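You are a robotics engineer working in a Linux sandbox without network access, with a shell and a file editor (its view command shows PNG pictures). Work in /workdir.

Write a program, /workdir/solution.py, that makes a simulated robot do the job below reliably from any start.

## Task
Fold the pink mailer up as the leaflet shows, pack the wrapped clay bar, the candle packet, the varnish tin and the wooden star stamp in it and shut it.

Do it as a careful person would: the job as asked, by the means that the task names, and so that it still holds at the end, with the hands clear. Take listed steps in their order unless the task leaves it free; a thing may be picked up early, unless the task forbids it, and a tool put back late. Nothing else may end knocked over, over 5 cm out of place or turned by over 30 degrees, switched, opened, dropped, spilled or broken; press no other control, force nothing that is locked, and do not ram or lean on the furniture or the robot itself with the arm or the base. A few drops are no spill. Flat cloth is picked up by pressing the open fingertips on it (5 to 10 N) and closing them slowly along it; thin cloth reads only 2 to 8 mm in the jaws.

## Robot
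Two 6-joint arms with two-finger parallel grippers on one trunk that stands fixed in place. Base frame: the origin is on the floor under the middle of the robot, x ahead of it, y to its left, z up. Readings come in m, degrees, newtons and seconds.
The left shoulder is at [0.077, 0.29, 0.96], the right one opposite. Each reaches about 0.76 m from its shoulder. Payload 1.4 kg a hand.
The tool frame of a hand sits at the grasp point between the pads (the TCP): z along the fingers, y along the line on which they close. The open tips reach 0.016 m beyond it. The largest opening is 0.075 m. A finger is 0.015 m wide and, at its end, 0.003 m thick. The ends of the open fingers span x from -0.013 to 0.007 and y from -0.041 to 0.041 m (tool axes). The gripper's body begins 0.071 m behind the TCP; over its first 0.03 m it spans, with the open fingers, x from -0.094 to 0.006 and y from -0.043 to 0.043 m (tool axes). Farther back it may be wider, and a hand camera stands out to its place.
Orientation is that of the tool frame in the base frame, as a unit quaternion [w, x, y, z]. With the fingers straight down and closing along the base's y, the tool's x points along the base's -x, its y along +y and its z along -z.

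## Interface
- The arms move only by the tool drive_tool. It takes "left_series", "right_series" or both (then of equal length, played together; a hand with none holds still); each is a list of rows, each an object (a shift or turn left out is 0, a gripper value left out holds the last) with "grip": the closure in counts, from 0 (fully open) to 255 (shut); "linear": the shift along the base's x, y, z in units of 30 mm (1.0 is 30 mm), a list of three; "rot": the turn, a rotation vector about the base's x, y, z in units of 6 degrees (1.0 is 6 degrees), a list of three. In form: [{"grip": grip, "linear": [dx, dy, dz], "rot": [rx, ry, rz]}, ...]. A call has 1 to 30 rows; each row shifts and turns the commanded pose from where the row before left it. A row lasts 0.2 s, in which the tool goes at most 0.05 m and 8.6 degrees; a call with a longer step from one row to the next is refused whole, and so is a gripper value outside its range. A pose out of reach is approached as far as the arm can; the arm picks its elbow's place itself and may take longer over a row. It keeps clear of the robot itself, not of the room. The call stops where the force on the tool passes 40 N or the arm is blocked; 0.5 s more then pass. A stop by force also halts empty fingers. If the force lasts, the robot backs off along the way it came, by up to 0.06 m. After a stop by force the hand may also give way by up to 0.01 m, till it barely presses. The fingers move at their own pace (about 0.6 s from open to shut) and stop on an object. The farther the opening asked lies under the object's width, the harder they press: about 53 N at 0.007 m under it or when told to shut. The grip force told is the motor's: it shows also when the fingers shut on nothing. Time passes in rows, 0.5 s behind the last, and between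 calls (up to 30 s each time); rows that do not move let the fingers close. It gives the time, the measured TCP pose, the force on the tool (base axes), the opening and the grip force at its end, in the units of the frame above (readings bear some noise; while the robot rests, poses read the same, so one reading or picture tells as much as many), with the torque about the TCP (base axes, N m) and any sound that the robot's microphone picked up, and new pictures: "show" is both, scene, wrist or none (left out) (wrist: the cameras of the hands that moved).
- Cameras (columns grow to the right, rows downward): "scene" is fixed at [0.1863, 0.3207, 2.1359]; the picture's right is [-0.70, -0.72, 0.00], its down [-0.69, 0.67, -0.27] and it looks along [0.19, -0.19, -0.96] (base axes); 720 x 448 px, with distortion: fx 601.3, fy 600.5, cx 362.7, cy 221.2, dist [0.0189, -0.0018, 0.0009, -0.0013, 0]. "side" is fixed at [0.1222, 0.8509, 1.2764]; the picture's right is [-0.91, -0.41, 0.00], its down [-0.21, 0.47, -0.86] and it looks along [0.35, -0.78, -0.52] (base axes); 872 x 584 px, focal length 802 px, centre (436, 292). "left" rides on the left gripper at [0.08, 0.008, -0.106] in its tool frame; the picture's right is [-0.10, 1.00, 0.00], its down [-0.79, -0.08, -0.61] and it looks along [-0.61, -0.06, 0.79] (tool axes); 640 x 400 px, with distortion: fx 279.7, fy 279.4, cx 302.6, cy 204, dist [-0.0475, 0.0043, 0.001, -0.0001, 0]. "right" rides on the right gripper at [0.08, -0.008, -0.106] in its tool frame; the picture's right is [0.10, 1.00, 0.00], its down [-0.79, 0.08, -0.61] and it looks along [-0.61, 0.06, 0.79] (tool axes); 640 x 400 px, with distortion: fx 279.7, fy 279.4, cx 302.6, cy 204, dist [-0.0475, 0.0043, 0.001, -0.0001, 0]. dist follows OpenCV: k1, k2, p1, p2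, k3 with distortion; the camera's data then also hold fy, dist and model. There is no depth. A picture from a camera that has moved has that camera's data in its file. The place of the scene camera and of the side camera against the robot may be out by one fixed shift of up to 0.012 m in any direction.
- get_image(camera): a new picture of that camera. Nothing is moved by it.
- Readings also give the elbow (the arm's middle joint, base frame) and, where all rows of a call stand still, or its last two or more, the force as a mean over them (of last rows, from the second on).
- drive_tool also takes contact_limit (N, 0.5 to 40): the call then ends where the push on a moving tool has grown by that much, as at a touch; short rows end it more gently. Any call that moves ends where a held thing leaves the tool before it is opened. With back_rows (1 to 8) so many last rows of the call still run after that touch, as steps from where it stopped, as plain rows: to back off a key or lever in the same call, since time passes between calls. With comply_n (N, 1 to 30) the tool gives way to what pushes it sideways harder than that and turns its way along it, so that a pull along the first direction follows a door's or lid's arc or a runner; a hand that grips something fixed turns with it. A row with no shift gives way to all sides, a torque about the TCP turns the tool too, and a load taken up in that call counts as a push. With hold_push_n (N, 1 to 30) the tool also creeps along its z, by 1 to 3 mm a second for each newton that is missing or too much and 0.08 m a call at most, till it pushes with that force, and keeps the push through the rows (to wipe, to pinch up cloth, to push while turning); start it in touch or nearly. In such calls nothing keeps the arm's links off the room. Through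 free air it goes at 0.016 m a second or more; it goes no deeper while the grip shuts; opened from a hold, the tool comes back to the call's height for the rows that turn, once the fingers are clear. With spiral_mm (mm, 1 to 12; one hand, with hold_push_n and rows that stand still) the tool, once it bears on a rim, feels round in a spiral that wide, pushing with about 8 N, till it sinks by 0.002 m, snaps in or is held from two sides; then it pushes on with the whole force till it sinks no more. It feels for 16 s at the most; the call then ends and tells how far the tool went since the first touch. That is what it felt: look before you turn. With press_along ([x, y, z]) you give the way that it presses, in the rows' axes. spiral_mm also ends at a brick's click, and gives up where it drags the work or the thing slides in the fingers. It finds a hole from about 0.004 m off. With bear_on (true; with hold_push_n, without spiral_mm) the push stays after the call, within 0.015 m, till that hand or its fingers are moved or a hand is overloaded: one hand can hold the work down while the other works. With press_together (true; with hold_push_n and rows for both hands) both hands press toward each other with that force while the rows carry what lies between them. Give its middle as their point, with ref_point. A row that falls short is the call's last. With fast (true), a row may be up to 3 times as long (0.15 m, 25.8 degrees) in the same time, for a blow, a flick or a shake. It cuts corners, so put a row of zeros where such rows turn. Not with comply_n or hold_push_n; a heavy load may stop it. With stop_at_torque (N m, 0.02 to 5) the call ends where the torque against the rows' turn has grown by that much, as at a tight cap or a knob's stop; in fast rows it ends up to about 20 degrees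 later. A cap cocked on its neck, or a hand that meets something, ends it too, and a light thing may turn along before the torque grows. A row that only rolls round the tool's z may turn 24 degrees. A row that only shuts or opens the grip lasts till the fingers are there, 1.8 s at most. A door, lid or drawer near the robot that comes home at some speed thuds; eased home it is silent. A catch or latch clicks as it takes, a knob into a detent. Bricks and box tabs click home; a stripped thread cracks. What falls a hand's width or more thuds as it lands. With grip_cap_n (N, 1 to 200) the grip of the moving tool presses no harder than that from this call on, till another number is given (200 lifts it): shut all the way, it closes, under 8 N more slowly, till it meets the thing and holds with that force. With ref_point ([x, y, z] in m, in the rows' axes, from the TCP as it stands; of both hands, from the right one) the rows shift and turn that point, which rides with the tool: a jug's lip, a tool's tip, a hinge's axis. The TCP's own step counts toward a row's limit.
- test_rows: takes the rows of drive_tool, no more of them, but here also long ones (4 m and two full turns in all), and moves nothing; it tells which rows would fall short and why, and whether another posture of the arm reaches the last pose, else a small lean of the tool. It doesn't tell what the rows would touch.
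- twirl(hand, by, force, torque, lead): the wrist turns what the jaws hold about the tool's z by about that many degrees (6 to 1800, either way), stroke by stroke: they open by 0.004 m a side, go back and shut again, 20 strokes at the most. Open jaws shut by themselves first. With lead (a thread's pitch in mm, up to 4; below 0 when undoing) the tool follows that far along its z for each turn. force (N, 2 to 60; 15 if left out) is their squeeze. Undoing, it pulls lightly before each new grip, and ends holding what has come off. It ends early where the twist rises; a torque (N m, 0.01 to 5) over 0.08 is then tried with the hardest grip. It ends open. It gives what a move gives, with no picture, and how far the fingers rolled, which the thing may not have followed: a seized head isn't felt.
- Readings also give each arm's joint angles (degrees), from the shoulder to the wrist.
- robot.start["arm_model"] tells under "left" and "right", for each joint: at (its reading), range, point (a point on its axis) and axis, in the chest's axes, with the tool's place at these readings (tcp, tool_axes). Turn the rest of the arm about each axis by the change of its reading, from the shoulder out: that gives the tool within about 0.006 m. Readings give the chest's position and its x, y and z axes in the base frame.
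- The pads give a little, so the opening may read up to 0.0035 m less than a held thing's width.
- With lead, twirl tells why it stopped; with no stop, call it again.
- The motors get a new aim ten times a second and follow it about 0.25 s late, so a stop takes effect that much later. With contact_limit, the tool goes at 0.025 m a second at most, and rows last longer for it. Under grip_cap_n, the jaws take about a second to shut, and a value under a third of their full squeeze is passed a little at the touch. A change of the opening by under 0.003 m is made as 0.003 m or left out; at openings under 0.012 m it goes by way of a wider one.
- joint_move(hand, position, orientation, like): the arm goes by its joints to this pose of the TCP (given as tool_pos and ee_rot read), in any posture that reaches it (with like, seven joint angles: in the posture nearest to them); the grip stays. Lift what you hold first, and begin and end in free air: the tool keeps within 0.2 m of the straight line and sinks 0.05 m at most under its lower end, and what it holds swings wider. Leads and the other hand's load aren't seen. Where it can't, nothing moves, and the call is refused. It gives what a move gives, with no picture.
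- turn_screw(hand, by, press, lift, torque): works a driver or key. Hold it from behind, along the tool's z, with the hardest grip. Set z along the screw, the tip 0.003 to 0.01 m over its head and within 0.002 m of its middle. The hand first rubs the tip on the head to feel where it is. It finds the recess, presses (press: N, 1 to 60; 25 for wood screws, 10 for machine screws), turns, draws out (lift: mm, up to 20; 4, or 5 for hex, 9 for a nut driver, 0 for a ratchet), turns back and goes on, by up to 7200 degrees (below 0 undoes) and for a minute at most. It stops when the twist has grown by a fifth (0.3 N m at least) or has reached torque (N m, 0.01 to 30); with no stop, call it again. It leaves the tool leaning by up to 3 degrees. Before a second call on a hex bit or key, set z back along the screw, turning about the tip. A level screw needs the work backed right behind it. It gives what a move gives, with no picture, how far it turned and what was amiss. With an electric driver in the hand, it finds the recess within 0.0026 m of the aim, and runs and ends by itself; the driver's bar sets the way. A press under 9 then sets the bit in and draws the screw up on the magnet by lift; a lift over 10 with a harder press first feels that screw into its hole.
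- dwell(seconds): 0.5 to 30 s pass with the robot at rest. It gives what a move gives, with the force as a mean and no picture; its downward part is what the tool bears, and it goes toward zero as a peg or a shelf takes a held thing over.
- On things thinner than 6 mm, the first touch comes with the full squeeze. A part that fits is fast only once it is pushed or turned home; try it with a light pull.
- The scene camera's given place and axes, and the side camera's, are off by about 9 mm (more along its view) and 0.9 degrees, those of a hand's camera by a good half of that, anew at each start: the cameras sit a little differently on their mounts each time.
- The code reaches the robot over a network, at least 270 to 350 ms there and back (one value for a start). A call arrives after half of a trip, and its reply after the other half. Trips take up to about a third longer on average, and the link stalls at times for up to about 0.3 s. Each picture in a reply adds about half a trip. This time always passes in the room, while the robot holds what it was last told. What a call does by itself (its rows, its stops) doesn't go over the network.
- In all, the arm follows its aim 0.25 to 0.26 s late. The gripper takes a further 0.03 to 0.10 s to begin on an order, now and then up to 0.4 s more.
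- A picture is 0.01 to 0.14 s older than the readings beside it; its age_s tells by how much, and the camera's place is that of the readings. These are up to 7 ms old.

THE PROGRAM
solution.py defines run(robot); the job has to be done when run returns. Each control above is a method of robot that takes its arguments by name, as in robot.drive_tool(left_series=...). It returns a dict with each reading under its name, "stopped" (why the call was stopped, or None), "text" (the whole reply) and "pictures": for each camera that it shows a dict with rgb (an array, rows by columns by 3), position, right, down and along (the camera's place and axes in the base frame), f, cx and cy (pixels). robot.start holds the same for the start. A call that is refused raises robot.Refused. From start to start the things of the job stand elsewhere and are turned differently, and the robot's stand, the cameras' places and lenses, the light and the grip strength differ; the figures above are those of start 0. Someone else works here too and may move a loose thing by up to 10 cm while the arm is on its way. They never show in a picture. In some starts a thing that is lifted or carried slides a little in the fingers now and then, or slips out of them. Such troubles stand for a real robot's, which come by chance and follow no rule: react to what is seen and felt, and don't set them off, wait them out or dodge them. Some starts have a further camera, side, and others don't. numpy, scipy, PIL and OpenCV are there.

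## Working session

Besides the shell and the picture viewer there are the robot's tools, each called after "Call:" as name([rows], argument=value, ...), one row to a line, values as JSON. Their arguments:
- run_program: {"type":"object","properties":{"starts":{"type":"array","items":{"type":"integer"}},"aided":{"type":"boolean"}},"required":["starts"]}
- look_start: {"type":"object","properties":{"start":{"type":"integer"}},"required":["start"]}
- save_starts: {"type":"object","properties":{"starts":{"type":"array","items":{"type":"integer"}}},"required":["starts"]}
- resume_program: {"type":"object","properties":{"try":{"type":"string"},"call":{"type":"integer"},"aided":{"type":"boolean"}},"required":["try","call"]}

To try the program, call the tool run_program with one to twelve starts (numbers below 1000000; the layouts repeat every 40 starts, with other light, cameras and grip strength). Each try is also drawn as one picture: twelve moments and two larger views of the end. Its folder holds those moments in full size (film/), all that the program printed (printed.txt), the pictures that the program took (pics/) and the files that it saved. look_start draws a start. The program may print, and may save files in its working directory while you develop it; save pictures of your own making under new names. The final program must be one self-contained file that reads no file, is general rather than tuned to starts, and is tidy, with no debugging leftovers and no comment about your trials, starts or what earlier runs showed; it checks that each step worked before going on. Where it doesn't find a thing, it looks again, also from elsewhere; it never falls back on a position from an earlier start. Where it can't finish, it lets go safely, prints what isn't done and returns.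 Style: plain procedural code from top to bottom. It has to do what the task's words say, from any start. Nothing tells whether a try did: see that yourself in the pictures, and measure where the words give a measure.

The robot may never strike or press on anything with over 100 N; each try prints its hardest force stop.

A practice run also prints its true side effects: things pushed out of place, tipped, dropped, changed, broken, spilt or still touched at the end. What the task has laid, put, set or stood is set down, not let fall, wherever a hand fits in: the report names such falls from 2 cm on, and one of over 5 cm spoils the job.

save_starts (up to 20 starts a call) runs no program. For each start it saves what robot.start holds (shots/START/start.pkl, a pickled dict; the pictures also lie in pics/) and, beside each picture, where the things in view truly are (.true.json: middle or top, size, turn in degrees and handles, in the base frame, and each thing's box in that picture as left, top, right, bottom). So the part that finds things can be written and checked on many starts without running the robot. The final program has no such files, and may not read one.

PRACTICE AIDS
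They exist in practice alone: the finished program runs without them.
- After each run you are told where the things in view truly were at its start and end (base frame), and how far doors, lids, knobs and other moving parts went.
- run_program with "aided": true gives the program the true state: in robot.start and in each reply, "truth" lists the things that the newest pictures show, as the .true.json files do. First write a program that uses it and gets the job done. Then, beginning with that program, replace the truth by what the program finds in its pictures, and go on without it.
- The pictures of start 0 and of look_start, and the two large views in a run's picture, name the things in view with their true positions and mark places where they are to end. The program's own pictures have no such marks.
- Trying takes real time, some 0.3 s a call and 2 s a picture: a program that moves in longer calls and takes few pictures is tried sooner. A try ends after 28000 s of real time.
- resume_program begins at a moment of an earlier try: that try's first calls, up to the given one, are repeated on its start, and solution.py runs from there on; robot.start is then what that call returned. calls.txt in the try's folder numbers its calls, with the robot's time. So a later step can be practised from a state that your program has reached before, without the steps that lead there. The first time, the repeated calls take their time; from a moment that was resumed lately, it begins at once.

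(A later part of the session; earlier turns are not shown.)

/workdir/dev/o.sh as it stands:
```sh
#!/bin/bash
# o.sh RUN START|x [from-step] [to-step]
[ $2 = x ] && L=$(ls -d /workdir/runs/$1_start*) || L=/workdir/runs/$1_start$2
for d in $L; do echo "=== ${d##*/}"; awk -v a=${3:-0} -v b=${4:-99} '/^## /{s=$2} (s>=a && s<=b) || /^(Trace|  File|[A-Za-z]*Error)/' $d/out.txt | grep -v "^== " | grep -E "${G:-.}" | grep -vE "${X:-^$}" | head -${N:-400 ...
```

```bash
cd /workdir; cat dev/hooks.py; cat dev/e3.py
```

```text
# ======================= DEV
import sys, os, pickle, time, glob, traceback
np.set_printoptions(precision=1, suppress=True, linewidth=220)
SHORT={'left wall top':'LT','left inner wall':'LI','left outer wall':'LO','left front ear':'LFE','left back ear':'LBE','front wall':'F','back wall':'B','left lid wing':'LW','right front ear':'RFE','lid':'LID','tuck flap':'TK','right lid wing':'RW','right back ear':'RBE','right outer wall':'RO','right wall top':'RT','right inner wall':'RI'}
FOLD={'front wall':'front','back wall':'back','lid':'lid','tuck flap':'tuck'}
for s_ in HANDS: FOLD.update({f'{s_} front ear':f'{s_} front ear',f'{s_} back ear':f'{s_} back ear',f'{s_} outer wall':f'{s_} wall',f'{s_} wall top':f'{s_} top',f'{s_} inner wall':f'{s_} inner',f'{s_} lid wing':f'{s_} wing'})
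ABBR={v: SHORT[k] for k, v in FOLD.items()}
TRUE_NAME={'clay bar':'wrapped clay bar','candle packet':'candle packet','varnish tin':'varnish tin','star stamp':'wooden star stamp'}
D = dict(n=0, T={}, seen=[], step=0, k=0)
OPT = dict(lean=False, stop=99, pics=True, tries=None, cams='scene', only='')
_call = call
def call(name, **arguments):
    try: reply = _call(name, **arguments)
    except Setback: print('   ! refused', name); raise
    D['n'] += 1
    if reply.get('pictures') and reply.get('truth'):
        D['seen'] = [t['name'] for t in reply['truth']]
        for t in reply['truth']: D['T'][t['name']] = dict(t, n=D['n'])
    ex = [l for l in reply['text'].split('\n') if l and not l.startswith(('left_','right_','clock','chest','left joints','right joints', 'stops so far'))]
    if name != 'get_image' and ex: print('   !', D['n'], name, ' '.join(ex)[:260])
    return reply
def slim(view):
    return {k: view[k] for k in ('name', 'lens', 'focus', 'centre', 'pose', 'q') if k in view}
def packed_view(view):
    return dict(slim(view), png=cv2.imencode('.png', view['rgb'].astype(np.uint8)[:, :, ::-1], [cv2.IMWRITE_PNG_COMPRESSION, 1])[1], hid=cv2.imencode('.png', view['hidden'])[1])
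def state():
    keep = {k: v for k, v in S.items() if k not in ('robot', 'reply')}
    keep['sightings'] = [(slim(v), m, b) for v, m, b in S['sightings']]
    keep['fingertips'] = {h: (slim(v), p) for h, (v, p) in S['fingertips'].items()}
    return keep
def checkpoint(name):
    call('dwell', seconds=0.5)
    pickle.dump((state(), D), open(f'ck_{name}_{S["reply"]["clock"]:.1f}.pkl', 'wb'))
    print(f'== {name} call {D["n"]} clock {S["reply"]["clock"]:.0f} cpu {time.process_time():.0f}')
def restore(robot):
    start = os.getcwd().split('_')[-1]
    f = sorted(glob.glob(f'/workdir/runs/*_{start}/ck_*_{robot.start["clock"]:.1f}.pkl'))[-1]
    keep, d = pickle.load(open(f, 'rb'))
    S.clear(); S.update(keep); D.update(d); S.update(robot=robot, reply=robot.start)
    print('restored', f)
def gauged(t):
    p = np.array([t['centre'][0]*1000, t['centre'][1]*1000, t['yaw']])
    if 'gauge' not in D: return p
    b0, t0 = D['gauge']; da = wrap(b0[2] - t0[2])
    return np.r_[b0[:2] + about_z(da)[:2, :2] @ (p[:2] - t0[:2]), wrap(p[2] + da)]
def tbox():
    return gauged(D['T']['pink mailer'])
def tfolds(age=1):
    return {v: D['T']['pink mailer '+k]['now'] for k, v in FOLD.items() if D['T'].get('pink mailer '+k, {}).get('n', -9) >= D['n'] - age}
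def angles():
    if 'pink mailer' not in D['T']: return ''
    m = D['T']['pink mailer']; e = change_to(S['box'], tbox()); e[:2] = e[:2] @ about_z(S['box'][2])[:2, :2]
    return f"dM{e.round().astype(int)} t{m['tilt']:.0f} " + ' '.join(f"{ABBR[n]}={v:.0f}" for n, v in tfolds(len(OPT['cams'].split()) - 1).items() if abs(v) > 2.5 and (not OPT['only'] or ABBR[n] in OPT['only'].split()))
def local(p, box=None):
    box = S['box'] if box is None else box
    return (np.asarray(p) - [box[0], box[1], TABLE]) @ about_z(box[2])
def felt(h):
    arm = S[h]; q = read_joints(h); place, axes, points, lines = chain(arm, q)
    J = np.cross(lines, place + axes @ TIP - points) / 1000
    tau = np.radians(arm['aim'] - q - arm['bias']) * STIFFNESS
    w = 1 / (np.radians(arm['dead']) * STIFFNESS)
    return np.linalg.lstsq(J * w[:, None], tau * w, rcond=None)[0]
def rep(tag, *hands, pic=None):
    pic = pic if OPT['pics'] and D['T'] else None
    if pic:
        for c in OPT['cams'].split(): call('get_image', camera=c)
    o = f"[{D['n']}] {tag}"
    for h in hands:
        t, a = tip_now(h); m, b = tip_meant(h); Q = about_z(S['box'][2])
        o += f" |{h[0]} {local(t).round().astype(int)} e{((t-m)@Q).round().astype(int)} F{(felt(h)@Q).round().astype(int)} w{S['reply'][h+'_width']*1000:.1f}"
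    print(o, '|', angles() if pic else '')
def dump(kind, **what):
    D['k'] += 1
    pickle.dump(what, open(f'v_{D["k"]:03d}_{kind}.pkl', 'wb'))
    return D['k']
_find_item = find_item
def find_item(view, name, near, within, floor=0.0):
    D_last['item'] = (view, name, np.array(near), within, floor)
    return _find_item(view, name, near, within, floor)
D_last = {}
def note(kind, *a):
    aided = 'pink mailer' in D['T']
    if kind == 'survey':
        if aided:
            D.pop('gauge', None); t = tbox(); D['gauge'] = (S['box'].copy(), t)
        rim = rims(panel_poses((0, 0, 0), {}), [0, 0, 1e5])[0] - TABLE * UP
        res = [f"{v['name'][0]}{len(m[0])}:{np.sqrt(np.mean(misses(v, placed(b, rim), m, camera_pose(S[v['name']], v['q'])) ** 2)):.1f}" for v, m, b in S['sightings']]
        print('survey', S['box'], 'true', t if aided else '', ' '.join(res), 'tips', list(S['fingertips']))
    if kind == 'inspect':
        views, doubtful, seen = a
        truth = (tbox(), tfolds()) if aided else None
        k = dump('inspect', views=[packed_view(v) for v in views], box=S['box'], folds=S['folds'], doubtful=doubtful, seen=seen, truth=truth, items=S['items'], step=D['step'])
        o, bad = f"[{D['n']}] inspect v{k} ", seen is None
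        if seen is None: o += 'NONE '
        elif aided:
            e = change_to(seen[0], truth[0]); off = {ABBR[n]: round(v - truth[1].get(n, v)) for n, v in seen[1].items()}
            o += f"err{e} " + ' '.join(f'{n}{v:+d}' for n, v in off.items() if abs(v) > 5)
            bad = np.abs(e / [4, 4, 2.5]).max() > 1 or max(map(abs, off.values()), default=0) > 20
        else: o += f'{seen[0]} ' + ' '.join(f'{ABBR[n]}={v:.0f}' for n, v in seen[1].items())
        if aided: o += f' || {truth[0]} ' + ' '.join(f'{ABBR[n]}={v:.0f}' for n, v in truth[1].items() if abs(v) > 2.5)
        if aided and bad and OPT['lean']:
            seen = truth[0], {n: truth[1].get(n, fold(n)) for n in [*S['folds'], *doubtful]}; o += ' SUBST'
        print(o)
        return seen
    if kind == 'item':
        name, hand, item = a
        truth = gauged(D['T'][TRUE_NAME[name]]) if TRUE_NAME[name] in D['T'] else None
        k = dump('item', view=packed_view(D_last['item'][0]), args=D_last['item'][1:], item=item, truth=truth)
        o = f"[{D['n']}] item v{k} {name} {hand} {item}"
        if item is not None and truth is not None:
            sym = {'varnish tin': 1e-6, 'star stamp': 90}.get(name, 180)
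            o += f' err{np.r_[item[:2] - truth[:2], (item[2] - truth[2] + sym / 2) % sym - sym / 2]}'
        elif truth is not None:
            o += f' true{truth}'
            if OPT['lean']: item = truth; o += ' SUBST'
        print(o)
        return item
    if kind == 'unmoved': print(f"[{D['n']}] unmoved {a[0]:.0f} {change_to(a[1])}")
    if kind == 'packed':
        name = a[0]; t = D['T'].get(TRUE_NAME[name])
        print(f"[{D['n']}] packed {name} {in_mailer(S['items'][name])} {wrap(S['items'][name][2] - S['box'][2]):.0f}", f"true {local(np.r_[gauged(t)[:2], t['centre'][2] * 1000], tbox())} {wrap(gauged(t)[2] - tbox()[2]):.0f}" if t else '')
    if kind == 'setback':
        print('   at', '>'.join(f'{f.name}:{f.lineno}' for f in traceback.extract_tb(a[0].__traceback__)[1:] if f.name not in ('insist', 'drive', 'send', 'move')))
        rep('setback', *HANDS, pic='scene') if S['box'] is not None else None
        D['setbacks'] = D.get('setbacks', 0) + 1
        if OPT['tries'] is not None and D['setbacks'] > OPT['tries']: raise SystemExit
_persist = persist
def persist(creases, step, *arguments):
    D_last['i'] = i = D_last.get('i', -1) + 1
    if i < D['step']: return
    if i >= OPT['stop']: checkpoint(f'{i:02d}'); raise SystemExit
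    if i > D['step'] or not i:
        D['step'] = i
        if i: checkpoint(f'{i:02d}')
    print('##', i, step.__name__, *arguments)
    _persist(creases, step, *arguments)
    if step.__name__ == 'get_ready': print('edge', S['edge'], 'leaflet', S['leaflet'], 'B', S['sideways'], 'A', station(190), {n[:3]: v.round() for n, v in S['items'].items()})
_run, _set_up = run, set_up_arms
def run(robot):
    global set_up_arms
    sys.stdout = open('out.txt', 'w', buffering=1)
    for t in robot.start.get('truth') or []: D['T'][t['name']] = t
    if robot.start['clock'] > 0.3: set_up_arms = restore
    try: _run(robot)
    except SystemExit: print('stopped early'); return
    except Exception: print(traceback.format_exc()); return
    rep('END', pic='scene'); print('clock', S['reply']['clock'], 'cpu', time.process_time())
OPT.update(lean=False, tries=4, cams='scene', only='')
```

```bash
cd /workdir; X="   at" W=200 N=40 dev/o.sh 093 105 11 15; N=30 W=220 dev/o.sh 093 99 6 6;  N=30 W=220 dev/o.sh 093 114 0 4; ls runs/093_start105 runs/093_start105/film | head -60
```

```text
=== 093_start105
## 11 pack clay bar
[395] inspect v18 err[-0.7 -0.4 -0.1] || [432.1 10.9 -90.7] F=89 B=89 LID=-29 LFE=90 LBE=90 LO=90 LT=89 LI=90
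[398] item v19 clay bar left [250.2 506.4 2.5] err[-1.9 9.3 1.2]
[400] down |l [-493 -191 9] e[3 -3 0] F[-2 0 -9] w74.8 | 
[402] grip |l [-495 -188 8] e[1 0 0] F[-1 0 -7] w61.6 | 
[403] carried |l [-215 -11 44] e[0 -3 -3] F[0 -1 2] w61.6 | 
[404] unmoved 1540 [4.7 -0.5 0 ]
[405] carried |l [-28 24 37] e[-1 -2 -1] F[1 1 -3] w61.6 | 
[406] set |l [-28 23 7] e[-2 -4 -3] F[1 1 -5] w61.6 | 
[423] packed clay bar [-28.6 18.9] 1 true [-29 18 12] 0
## 12 pack candle packet
[430] inspect v20 err[11.1 -0.6 -0.1] F-8 TK-6 || [432.1 10.9 -90.7] F=89 B=89 LID=-33 LFE=90 LBE=90 LO=90 LT=89 LI=90
[434] item v21 candle packet left [295.8 377.3 25 ] err[-0.7 2.7 -0.3]
[436] down |l [-364 -151 7] e[0 0 -1] F[1 0 -6] w72.8 | 
[438] grip |l [-364 -151 7] e[0 0 -1] F[1 0 -6] w59.6 | 
[439] carried |l [-215 -10 45] e[0 -2 0] F[0 0 1] w59.6 | 
[440] unmoved -171 [-1.2 -0.3 0 ]
[441] carried |l [-26 -23 39] e[1 0 2] F[1 1 -5] w59.6 | 
[442] set |l [-25 -22 25] e[3 1 16] F[1 3 -14] w59.6 | 
Setback: the candle packet is not in sight
[498] setback |l [-294 -10 174] e[0 1 0] F[1 1 4] w74.6 |r [313 -42 172] e[-1 -1 -3] F[0 0 1] w74.8 | dM[0 11 0] LFE=90 LBE=90 LO=90 LT=89 LI=90 RFE=90 RO=90 RT=88
[508] inspect v22 err[0.6 0.5 0.3] || [432.1 10.9 -90.7] F=89 B=89 LID=-33 LFE=90 LBE=90 LO=90 LT=89 LI=90
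Setback: the candle packet is not in sight
[567] setback |l [-293 3 174] e[0 1 0] F[1 0 3] w74.6 |r [314 -33 174] e[0 -1 -1] F[-1 -1 -1] w74.8 | dM[0 1 0] LFE=90 LBE=90 LO=90 LT=89 LI=90 RFE=90 RO=90 RT=88
[577] inspect v23 err[1 1 0] || [432.1 10.9 -90.7] F=89 B=89 LID=-33 LFE=90 LBE=90 LO=90 LT=89 LI=90
Setback: the candle packet is not in sight
[630] setback |l [-293 1 175] e[-1 1 1] F[1 0 2] w74.6 |r [316 -31 174] e[1 0 -2] F[-1 -1 -2] w74.8 | dM[-1 1 0] LFE=90 LBE=90 LO=90 LT=89 LI=90 RFE=90 RO=90 RT=88
[640] inspect v24 err[1.3 0.5 0.1] || [432.1 10.9 -90.7] F=89 B=89 LID=-33 LFE=90 LBE=90 LO=90 LT=89 LI=90
Setback: the candle packet is not in sight
[695] setback |l [-293 2 173] e[-1 2 -1] F[1 0 3] w74.6 |r [316 -34 174] e[1 -2 -1] F[-1 -1 0] w74.8 | dM[-1 1 0] LFE=90 LBE=90 LO=90 LT=89 LI=90 RFE=90 RO=90 RT=88
[705] inspect v25 err[0.8 0.3 0.1] || [432.1 10.9 -90.7] F=89 B=89 LID=-33 LFE=90 LBE=90 LO=90 LT=89 LI=90
Setback: the candle packet is not in sight
[761] setback |l [-293 1 175] e[0 1 2] F[1 1 3] w74.6 |r [314 -33 176] e[-1 -1 1] F[-1 0 0] w74.8 | dM[0 1 0] LFE=90 LBE=90 LO=90 LT=89 LI=90 RFE=90 RO=90 RT=88
Not done: pack the candle packet; pack the varnish tin; pack the star stamp; see that all four things are in; fold the lid's flaps; shut the lid
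[766] END | dM[0 1 0] 
clock 1418.0 cpu 61.535450403
=== 093_start99
## 6 raise_long_walls
[206] seat |r [40 254 5] e[-4 -1 1] F[0 -4 -9] w50.7 | 
[208] top |r [34 249 32] e[-2 -1 2] F[5 0 11] w50.8 | dM[0 0 0] B=4 LID=4
[212] pinch lid |r [8 182 90] e[8 3 -5] F[-1 -2 -1] w2.4 | 
[214] back |r [11 21 155] e[11 -17 0] F[-1 -4 -4] w2.5 |l [-24 -30 1] e[1 -4 -3] F[-1 3 -22] w0.0 | dM[7 3 -4] B=108 LID=-10 TK=-4
[219] tilt |r [-1 196 59] e[-1 -4 0] F[3 5 3] w2.2 | dM[16 3 0] t25 B=45
[221] pinch front wall |l [0 -60 51] e[-1 -1 -2] F[-1 2 -1] w1.9 | 
[224] front |r [1 191 69] e[1 -2 -1] F[2 2 3] w2.2 |l [2 -54 6] e[1 -9 -4] F[4 2 -3] w2.1 | dM[14 8 0] F=143 B=30 LID=-9 LFE=-18 RFE=-18
 ! 226 drive_tool stopped in row 25 (left hand): the force on the tool passed its limit at 40 N 
Setback: a move was cut short: stopped in row 25 (left hand): the force on the tool passed its limit at 40 N 
 at raise_long_walls:1704
[227] setback |l [4 -76 10] e[0 0 0] F[2 2 -4] w1.9 |r [4 10 140] e[0 0 0] F[-2 0 -21] w2.2 | dM[15 21 -2] F=83 B=136 LID=-56 LFE=-5 RFE=-5 RBE=-4
[241] inspect v11 err[-0.1 2.7 0.3] || [455.9 127 162.3] F=78 B=72 LID=-23 RFE=-5
[244] unmoved -259 [-1.8 0.3 0 ]
[246] pinch front wall |l [-1 -60 23] e[-1 0 -2] F[-2 0 -3] w2.1 | 
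[251] pinch lid |r [-2 123 147] e[-2 -16 17] F[-1 -5 -2] w2.4 | 
Setback: a pose that the job needs is out of reach
 at raise_long_walls:1699><genexpr>:257>leg_length:236>plan_leg:230
[252] setback |l [3 -60 20] e[3 -1 -5] F[1 0 -9] w2.1 |r [-2 123 147] e[-2 -16 17] F[-1 -5 -2] w2.4 | dM[1 2 0] t4 F=83 B=84 LID=-40 TK=-4 LFE=-5 RFE=-5
[266] inspect v12 err[-0.7 1.3 -0 ] || [457.1 141 163.3] F=78 B=71 LID=-24 RFE=-5
[269] unmoved -961 [-2.4 -0.3 -0 ]
[271] pinch front wall |l [0 -58 24] e[0 1 -1] F[-1 0 -1] w2.1 | 
[276] pinch lid |r [-3 126 147] e[-3 -15 20] F[-2 -8 -4] w2.4 | 
Setback: a pose that the job needs is out of reach
 at raise_long_walls:1699><genexpr>:257>leg_length:236>plan_leg:230
[277] setback |l [4 -61 21] e[4 -2 -4] F[0 0 -12] w2.1 |r [-3 126 147] e[-3 -15 20] F[-2 -8 -4] w2.4 | dM[1 2 -1] t4 F=83 B=83 LID=-40 TK=-5 LFE=-5 RFE=-5
[290] inspect v13 err[-0.9 1.3 -0.3] || [459.2 153 164.3] F=78 B=70 LID=-25 RFE=-5
[293] unmoved -513 [1.7 -0.2 0 ]
[295] pinch front wall |l [-1 -58 24] e[-1 1 -1] F[0 0 0] w2.1 | 
[300] pinch lid |r [-3 130 142] e[-3 -15 19] F[-2 -8 -4] w2.4 | 
=== 093_start114
## 0 get_ready
survey [389.4 -139.4 112.1] true [398 -140 112] l165:1.0 l164:1.0 l156:0.8 l142:0.6 l210:0.8 l169:1.3 l174:1.1 r131:0.5 r138:0.8 r130:0.8 r126:0.5 r164:0.5 r118:0.6 r124:0.5 tips ['left', 'right']
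edge 160.0 leaflet [575 -3.7 11 ] B [321.1 65 180 ] A [384.3 0 -90 ] {'cla': array([218., 63., 17]), 'can': array([413., 252., -83]), 'var': array([393., -430., -16]), 'sta': array([252., -417., 17])}
## 1 clear_away clay bar
Setback: there is no way to move the clay bar
 at clear_away:2227>park:1419>pick_up:1344>plan_parking:1415
[63] setback |l [614 -109 249] e[-1 2 3] F[0 0 -1] w75.0 |r [-256 244 243] e[3 0 2] F[1 0 4] w75.0 | dM[0 0 0] 
[73] inspect v1 err[2.3 2.4 0.2] || [389.4 -139.4 112.1] 
Setback: there is no way to move the clay bar
 at clear_away:2227>park:1419>pick_up:1344>plan_parking:1415
[76] setback |l [613 -109 244] e[1 -2 4] F[0 -1 -4] w75.0 |r [-257 248 243] e[1 0 3] F[0 0 -2] w75.0 | dM[1 -3 0] 
[87] inspect v2 err[0.4 1.1 -0.1] || [389.4 -139.4 112.1] 
Setback: there is no way to move the clay bar
 at clear_away:2227>park:1419>pick_up:1344>plan_parking:1415
[90] setback |l [613 -109 245] e[0 -2 5] F[0 -1 -4] w75.0 |r [-258 245 242] e[1 0 2] F[0 0 -2] w75.0 | dM[1 -1 0] 
[100] inspect v3 err[0.3 0.7 -0.1] || [389.4 -139.4 112.1] 
Setback: there is no way to move the clay bar
 at clear_away:2227>park:1419>pick_up:1344>plan_parking:1415
[103] setback |l [614 -109 244] e[1 -1 4] F[0 -1 -4] w75.0 |r [-258 244 242] e[0 0 2] F[0 0 -2] w75.0 | dM[1 -1 0] 
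[112] inspect v4 err[0.1 1 -0 ] || [389.4 -139.4 112.1] 
Setback: there is no way to move the clay bar
 at clear_away:2227>park:1419>pick_up:1344>plan_parking:1415
[115] setback |l [613 -109 243] e[1 -1 3] F[0 -1 -3] w75.0 |r [-258 244 242] e[0 0 2] F[0 0 -2] w75.0 | dM[1 0 0] 
Not done: move the clay bar out of the way; move the candle packet out of the way; move the varnish tin out of the way; move the star stamp out of the way; lay the blank in reach; raise the front and back walls; fold the
[120] END | dM[1 0 0] 
clock 224.2 cpu 50.612614476
runs/093_start105:
calls.txt
ck_01_107.1.pkl
ck_02_136.9.pkl
ck_03_138.8.pkl
ck_04_140.8.pkl
ck_05_170.0.pkl
ck_06_326.6.pkl
ck_07_410.7.pkl
ck_08_511.5.pkl
ck_09_599.9.pkl
ck_10_714.8.pkl
ck_11_801.3.pkl
ck_12_867.3.pkl
film
film.png
out.txt
pics
printed.txt
solution.py
v_001_item.pkl
v_002_item.pkl
v_003_item.pkl
v_004_item.pkl
v_005_inspect.pkl
v_006_inspect.pkl
v_007_inspect.pkl
v_008_inspect.pkl
v_009_inspect.pkl
v_010_inspect.pkl
v_011_inspect.pkl
v_012_inspect.pkl
v_013_inspect.pkl
v_014_inspect.pkl
v_015_inspect.pkl
v_016_inspect.pkl
v_017_inspect.pkl
v_018_inspect.pkl
v_019_item.pkl
v_020_inspect.pkl
v_021_item.pkl
v_022_inspect.pkl
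v_023_inspect.pkl
v_024_inspect.pkl
v_025_inspect.pkl

runs/093_start105/film:
00_0s.png
01_168s.png
02_440s.png
03_588s.png
04_713s.png
05_799s.png
06_910s.png
07_1066s.png
08_1180s.png
09_1222s.png
10_1326s.png
11_1419s.png
```

```bash
cd /workdir; cat src/c_survey.py
```

```text
# ---------------------------------------------------------------- calibration

FINGER_CORNERS = np.array([[6.3, -39.0, 15.8], [6.3, 39.0, 15.8]])
FLAT_RIM = rims(panel_poses((0, 0, 0), {}), [0, 0, 1e5])[0] - TABLE * UP


def find_fingertip(grey, guess):
    """The peak of the dark finger near a pixel."""
    left, top = int(guess[0]) - 40, int(guess[1]) - 45
    patch = cv2.resize(grey[top:top + 95, left:left + 80], None, fx=4, fy=4)
    dark, light = np.percentile(patch, 6), np.percentile(patch, 65)
    count, labels, stats, _ = cv2.connectedComponentsWithStats((patch < (dark + light) / 2).astype(np.uint8))
    if count < 2 or light < 1.5 * dark:
        return None
    finger = 1 + np.argmax(stats[1:, cv2.CC_STAT_AREA])
    peak = stats[finger, cv2.CC_STAT_TOP]
    columns = np.nonzero(labels[peak + 4:peak + 12] == finger)[1]
    if peak < 2 or not 3 < len(columns) / 32 < 12:
        return None
    return np.array([left + (columns.mean() + 0.5) / 4 - 0.5, top + (peak + 1) / 4 - 0.5])


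def mounted(arm, cal):
    return arm["mount"][0] + cal[15:18], turn(cal[12:15]) @ arm["mount"][1]


def find_fingertips(hand, views):
    """The open fingertips' pixels; the brightest of several pictures has a clean background."""
    grey = np.max([view["grey"] for view in views], 0)
    tips = [find_fingertip(grey, guess) for guess in project(views[0], FINGER_CORNERS, S[hand]["mount"])]
    return None if tips[0] is None or tips[1] is None else np.array(tips)


def without_picture(view):
    return {key: view[key] for key in ("name", "q", "lens", "focus", "centre")}


def off_by(view, met, box, cal=None):
    """By how many pixels the flat blank's edges miss those that a hand's camera met."""
    return misses(view, placed(box, FLAT_RIM), met, camera_pose(S[view["name"]], view["q"], cal))


def calibrate(sightings, box):
    """Fit both arms' errors and the flat blank's pose to the edges that the hands' cameras met.

    Sightings from before the blank was last moved count with the pose that it had then."""
    def errors(x):
        parts, cals = [], dict(zip(HANDS, (x[:18], x[18:36])))
        for view, met, then in S["sightings"] + sightings:
            parts.append(off_by(view, met, x[36:] if then is None else then, cals[view["name"]]) * np.sqrt(12 / len(met[0])))
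        for hand, (view, pixels) in S["fingertips"].items():
            parts.append((project(view, FINGER_CORNERS, mounted(S[hand], cals[hand])) - pixels).ravel() / 0.4)
        return np.concatenate(parts + [x[:18] / CAL_SPREAD, x[18:36] / CAL_SPREAD])
    x = fit(errors, np.r_[S["left"]["cal"], S["right"]["cal"], box], 2, 2.0, 36 + 4 * len(S["fingertips"]))[0]
    S["left"]["cal"], S["right"]["cal"] = x[:18], x[18:36]
    return x[36:]


# ---------------------------------------------------------------- the table and what is on it

GRID = 5.0


def chart(views, test):
    """The share of the pictures in which each place on the table passes a test."""
    votes = sum(from_above(view, np.dstack([test(view), np.ones_like(view["hidden"])]) * (view["hidden"] == 0)[..., None], GRID, 0)[0]
                for view in views)
    return votes[..., 0] / np.maximum(votes[..., 1], 0.5), votes[..., 1] > 0.5


def cells(points):
    """Column and row in a chart."""
    return np.round((np.asarray(points)[..., 1::-1] + [800, 50]) / GRID).astype(np.int32)


def places(mask):
    return np.argwhere(mask) * GRID - [50, 800]


def footprint(box, margin, folds=None):
    mask = draw(panel_poses(box, folds or {}), (int(1050 / GRID), int(1600 / GRID)), cells)
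    return cv2.distanceTransform(1 - mask, cv2.DIST_L2, 5) * GRID <= margin


def find_table(views, box):
    """Note the table's near edge, and how much bare table there is about each place."""
    share, seen = chart(views, is_table)
    blank = footprint(box, 12)
    middle = slice(*cells([[0, box[1] - 450], [0, box[1] + 450]])[:, 0].clip(0))
    counted = (seen & ~blank)[:, middle]
    rows = (share[:, middle] * counted).sum(1) / np.maximum(counted.sum(1), 20)
    near = max(range(*cells([[130, 0], [placed(box, [0, 55, 0])[0] - 40, 0]])[:, 1]), key=lambda i: rows[i:i + 10].mean() ** 3 - rows[i - 4:i].mean() ** 3)
    S["edge"] = near * GRID - 50
    bare = cv2.medianBlur(((share > 0.45) | blank).astype(np.uint8), 5)
    for item in S["items"].values():
        cv2.circle(bare, cells(item).tolist(), int(60 / GRID), 1, -1)
    bare[:near] = 0
    S["bare"] = cv2.distanceTransform(bare, cv2.DIST_L2, 5) * GRID


def find_leaflet(view, box):
    """Note where the leaflet stands, by the lowest of its pink drawings; False where they are not seen."""
    pink = (chart([view], is_pink)[0] > 0.6) & ~footprint(box, 12)
    points = places(cv2.morphologyEx(pink.astype(np.uint8), cv2.MORPH_OPEN, np.ones((3, 3))))
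    points = points[(points[:, 0] > box[0] + 100) & (np.abs(points[:, 1] - box[1]) < 500)]
    if len(points) < 150:
        return False
    cream = np.log(view["grey"]) - 2 * view["tint"][..., 1]
    lines, feet = np.mgrid[-4:5:8, -180:181:10, 0:1].reshape(3, 2, -1).transpose(1, 2, 0), []
    for angle in range(-20, 21):
        depth, across = (points @ about_z(angle)[:2, :2]).T
        across = across[depth < depth.min() + 70]
        feet += [(*about_z(angle)[:2, :2] @ [depth.min() - gap, (across.min() + across.max()) / 2], angle) for gap in range(6, 36, 4)]
    S["leaflet"] = np.array(max(feet, key=lambda foot: np.diff(sample(cream, project(view, placed(foot, lines))), axis=0).clip(-0.3, 0.3).sum()))
    S["fixtures"] = placed(S["leaflet"], [(0.45 * way, y, 0.89 * way) for way in range(0, 321, 20) for y in range(-220, 221, 20)])
    return True


COMPASS = np.array([about_z(angle)[:2, 0] for angle in range(0, 360, 15)])


def on_level(view, pixel, height):
    """The point at a height over the table that a pixel shows."""
    ideal = cv2.undistortPoints(np.array([[(pixel - view["centre"]) / view["focus"]]], float), np.eye(3), view["lens"])[0, 0]
    place, sight = view["pose"][0], view["pose"][1] @ np.r_[ideal, 1]
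    return place + sight * (TABLE + height - place[2]) / min(sight[2], -1e-3)


def hulls_of(mask):
    joined = cv2.morphologyEx(mask.astype(np.uint8), cv2.MORPH_CLOSE, np.ones((5, 5)))
    hulls = [cv2.convexHull(contour)[:, 0] for contour in cv2.findContours(joined, cv2.RETR_EXTERNAL, cv2.CHAIN_APPROX_SIMPLE)[0]]
    return [hull for hull in hulls if cv2.contourArea(hull) > 50]


def find_item(view, name, near, within, floor=0.0):
    """The pose of a thing that the picture shows whole, no further than that from a place; or None."""
    tint, labelled = np.array(ITEMS[name][4]), ITEMS[name][5]
    strength = view["tint"] @ tint * (view["grey"] > 22)
    strength *= strength > 0.85 * np.linalg.norm(view["tint"], axis=2)
    patches = [(hull, coloured) for coloured in (strength > 0.12, strength > 0.24) for hull in hulls_of(coloured)]
    shape, best = np.vstack([flat(item_outline(name)) + (floor + z) * UP for z in ITEMS[name][2:4]]), (np.inf, None)
    for hull, coloured in patches:
        middle = on_level(view, (hull.min(0) + hull.max(0)) / 2, floor + 12)
        if np.linalg.norm(middle[:2] - near[:2]) > within or middle[0] < 120:
            continue
        expected = cv2.contourArea(cv2.convexHull(project(view, placed([*middle[:2], 0], shape)).astype(np.float32)))
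        filled = coloured[cv2.fillConvexPoly(np.zeros_like(view["hidden"]), hull, 1) > 0].mean()
        if not 0.5 < cv2.contourArea(hull) / expected < 1.8 or (filled > 0.9 if labelled else filled < 0.7):
            continue
        spans = (hull @ COMPASS.T).max(0) + 0.3
        pixel = np.linalg.norm(middle - view["pose"][0]) / view["focus"][0]

        def errors(x):
            return np.r_[(project(view, placed(x, shape)) @ COMPASS.T).max(0) + x[3] - spans, 2 * x[3], 0.003 * x[2]]
        start = min(([*middle[:2], angle, 0] for angle in range(-90, 90, 15)), key=lambda x: np.square(errors(x)).sum())
        x = fit(errors, start, 4, 1.0, 2)[0]
        misfit = np.sqrt(np.mean(errors(x) ** 2)) / (0.7 + 1.0 / pixel)
        if misfit < 1:
            best = min(best, (misfit + np.linalg.norm(x[:2] - near[:2]) / 500, x[:3]), key=lambda found: found[0])
    return best[1]


# ---------------------------------------------------------------- looking about

# For the left hand: heading off the arm's own, pitch, roll, and the camera's distance from what it looks at.
SURVEY = [(95, -22, -12, 300), (55, 8, 10, 240), (15, 28, -20, 210), (-10, 15, 22, 200),
          (-30, 40, 0, 200), (-65, 20, 20, 210), (-100, -15, 12, 260)]
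OVERVIEWS = [(-15, 5, 0, 330), (-40, 0, 0, 360), (15, -5, 0, 360)]
INSIDE_VIEWS = [(-50, -15, 0, 215), (-50, -22, 0, 240)]
LOW_VIEWS = [(-65, 22, 0, 320), (-50, 18, 0, 320), (-35, 15, 0, 320)]


def stand_aside(*hands):
    for hand in hands:
        travel(hand, to(np.array([260.0, 470.0 * SIDE[hand], 980.0]), attitude(-10 * SIDE[hand], 15)))


def viewpoint(hand, target, heading, pitch, roll, distance):
    """A waypoint from which the hand's camera sees the target, or None."""
    arm, around = S[hand], surroundings(hand)
    axes = attitude(bearing(target - arm["point"][0]) + heading * SIDE[hand], pitch, roll * SIDE[hand])
    tip = target - distance * axes @ arm["mount"][1][:, 2] - axes @ (arm["mount"][0] - TIP)
    tip[2] = max(tip[2], TABLE + 55)
    tip[0] += max(0, 260 - (tip + axes @ (arm["mount"][0] - TIP))[0])
    for inward in (0, 40, 80):
        way = to(tip + inward * unit(np.r_[arm["point"][0][:2] - tip[:2], 0]), axes, OPEN, free=True)
        if is_free(hand, way, around, 20):
            return way
    return None


def glance(hand, way):
    """Move a hand and take its camera's picture there."""
    drive(hand, way, rest=1)
    for _ in range(4):
        before = read_joints(hand)
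        drive(hand, to(), show="wrist")
        if np.abs(read_joints(hand) - before).max() < 0.12:
            break
    learn_friction(hand)
    return view_of(hand, S["reply"]["pictures"][hand]) if hand in S["reply"]["pictures"] else look(hand)


def overviews(hand, target, stances=OVERVIEWS):
    """Pictures of a place from a hand's camera, one after the other, each from elsewhere."""
    for stance in stances:
        way = viewpoint(hand, target, *stance)
        if way is not None:
            yield glance(hand, way)


def blank_in(view):
    """The flat blank's pose by one picture alone, or None."""
    seen = fit_mailer([view], search_mailer(view, {}, np.array([400.0, 0.0, 0.0]), range(-180, 180, 5)), {}, (30, 20, 12, 8, 5))
    return seen and seen[0]


def find_blank():
    """A first rough idea of where the blank lies and the leaflet stands."""
    for view in chained([look("scene")], *(overviews(hand, np.array([450.0, 0.0, TABLE])) for hand in HANDS)):
        S["box"] = blank_in(view)
        if S["box"] is not None:
            return find_leaflet(view, S["box"])
    raise Setback("the mailer is not in sight")


def survey():
    """Look at the flat blank from many sides, to learn its pose and the errors of the arms and cameras."""
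    sightings, views, scenes, box = [], [], [], S["box"]
    before = blank_in(look("scene"))
    calibrate([], box)
    for hand in HANDS:
        own = []
        for stance in SURVEY:
            way = viewpoint(hand, placed(box, [0, 40, 0]), *stance)
            if way is None:
                continue
            own.append(glance(hand, way))
            known = sum(view["name"] == hand for view, _, _ in S["sightings"] + sightings)
            spread = np.array([2, 2, 2, 6, 6, 6]) if known > 1 else np.array([5, 5, 5, 20, 20, 20])
            seen = fit_camera(own[-1], box, (30, 20, 12, 6, 3, 3), spread)
            if seen is None and not known:
                guess = search_mailer(own[-1], {}, box, range(-15, 20, 5))
                seen = fit_camera(own[-1], guess, (30, 20, 12, 6, 3, 3), spread)
                box = guess if seen else box
            if seen:
                sightings.append((own[-1], seen[1], None))
                box = calibrate(sightings, box)
        pixels = find_fingertips(hand, own) if own else None
        if pixels is not None:
            S["fingertips"][hand] = (without_picture(own[0]), pixels)
        scenes.append(look("scene"))
        stand_aside(hand)
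        views += own
    sightings = [(view, met, None) for view, met, _ in sightings if np.mean(off_by(view, met, box) ** 2) < 2.5 ** 2]
    for hand in HANDS:
        insist(sum(view["name"] == hand for view, _, _ in S["sightings"] + sightings) > 3, "the " + hand + " camera does not find the blank")
    box = calibrate(sightings, box)
    scene = look("scene")
    after = blank_in(scene)
    insist(before is None or after is None or np.linalg.norm(after[:2] - before[:2]) < 4, "the blank has been moved")
    S["box"] = box
    S["sightings"] += [(without_picture(view), met, box) for view, met, _ in sightings]
    for view in views:
        view["pose"] = camera_pose(S[view["name"]], view["q"])
    if after is not None:
        scene["pose"] = (scene["pose"][0] + np.r_[box[:2] - after[:2], 0], scene["pose"][1])
    seen = fit_camera(scene, box, (20, 12, 6, 3, 3), np.array([1.0, 1.0, 1.0, 15, 15, 15]))
    insist(seen, "the scene camera does not find the blank")
    S["scene"] = seen[0]
    note('survey', sightings)
    return [dict(view, pose=S["scene"]) for view in [scene] + scenes] + views


def recognise(views, doubtful, turns, seek):
    """The mailer's pose and folds by these pictures, the scene camera's first; or None."""
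    box, folds = search_mailer(views[0], S["folds"], S["box"], turns), S["folds"]
    if disagreement(views, S["box"], folds) < disagreement(views, box, folds) + 1000:
        box = S["box"]
    for _ in range(seek * (2 if "back" in doubtful else 1)):
        box = (fit_mailer(views, box, folds, (20, 12), doubtful) or [box])[0]
        folds = try_creases(views, box, folds, doubtful)
    return fit_mailer(views, box, folds, doubtful=doubtful)


def inspect(hand, *doubtful, stances=OVERVIEWS, seek=True):
    """Find the mailer's pose anew with a free hand's camera and the scene camera, and the angles of the doubtful creases.

    These are sought over their whole range, or else only near where they are thought to be."""
    turns = range(-30, 35, 5)
    for view in overviews(hand, placed(S["box"], [0, 30, 40]), stances):
        views = [look("scene"), view]
        seen = recognise(views, doubtful, turns, seek)
        seen = note('inspect', views, doubtful, seen)
        if seen:
            S["box"] = seen[0]
            S["folds"].update({name: seen[1][name] for name in doubtful})
            return views
        turns = range(-180, 180, 6)
    raise Setback("the mailer is not as it was left")


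def check_unmoved():
    views, folds = [look("scene")], S["folds"]
    best = search_mailer(views[0], folds, S["box"], range(-30, 35, 10))
    note('unmoved', disagreement(views, S["box"], folds) - disagreement(views, best, folds), best)
    insist(np.linalg.norm(best[:2] - S["box"][:2]) < 25 and abs(wrap(best[2] - S["box"][2])) < 15
           or disagreement(views, S["box"], folds) < disagreement(views, best, folds) + 3000, "the mailer has been moved")
```

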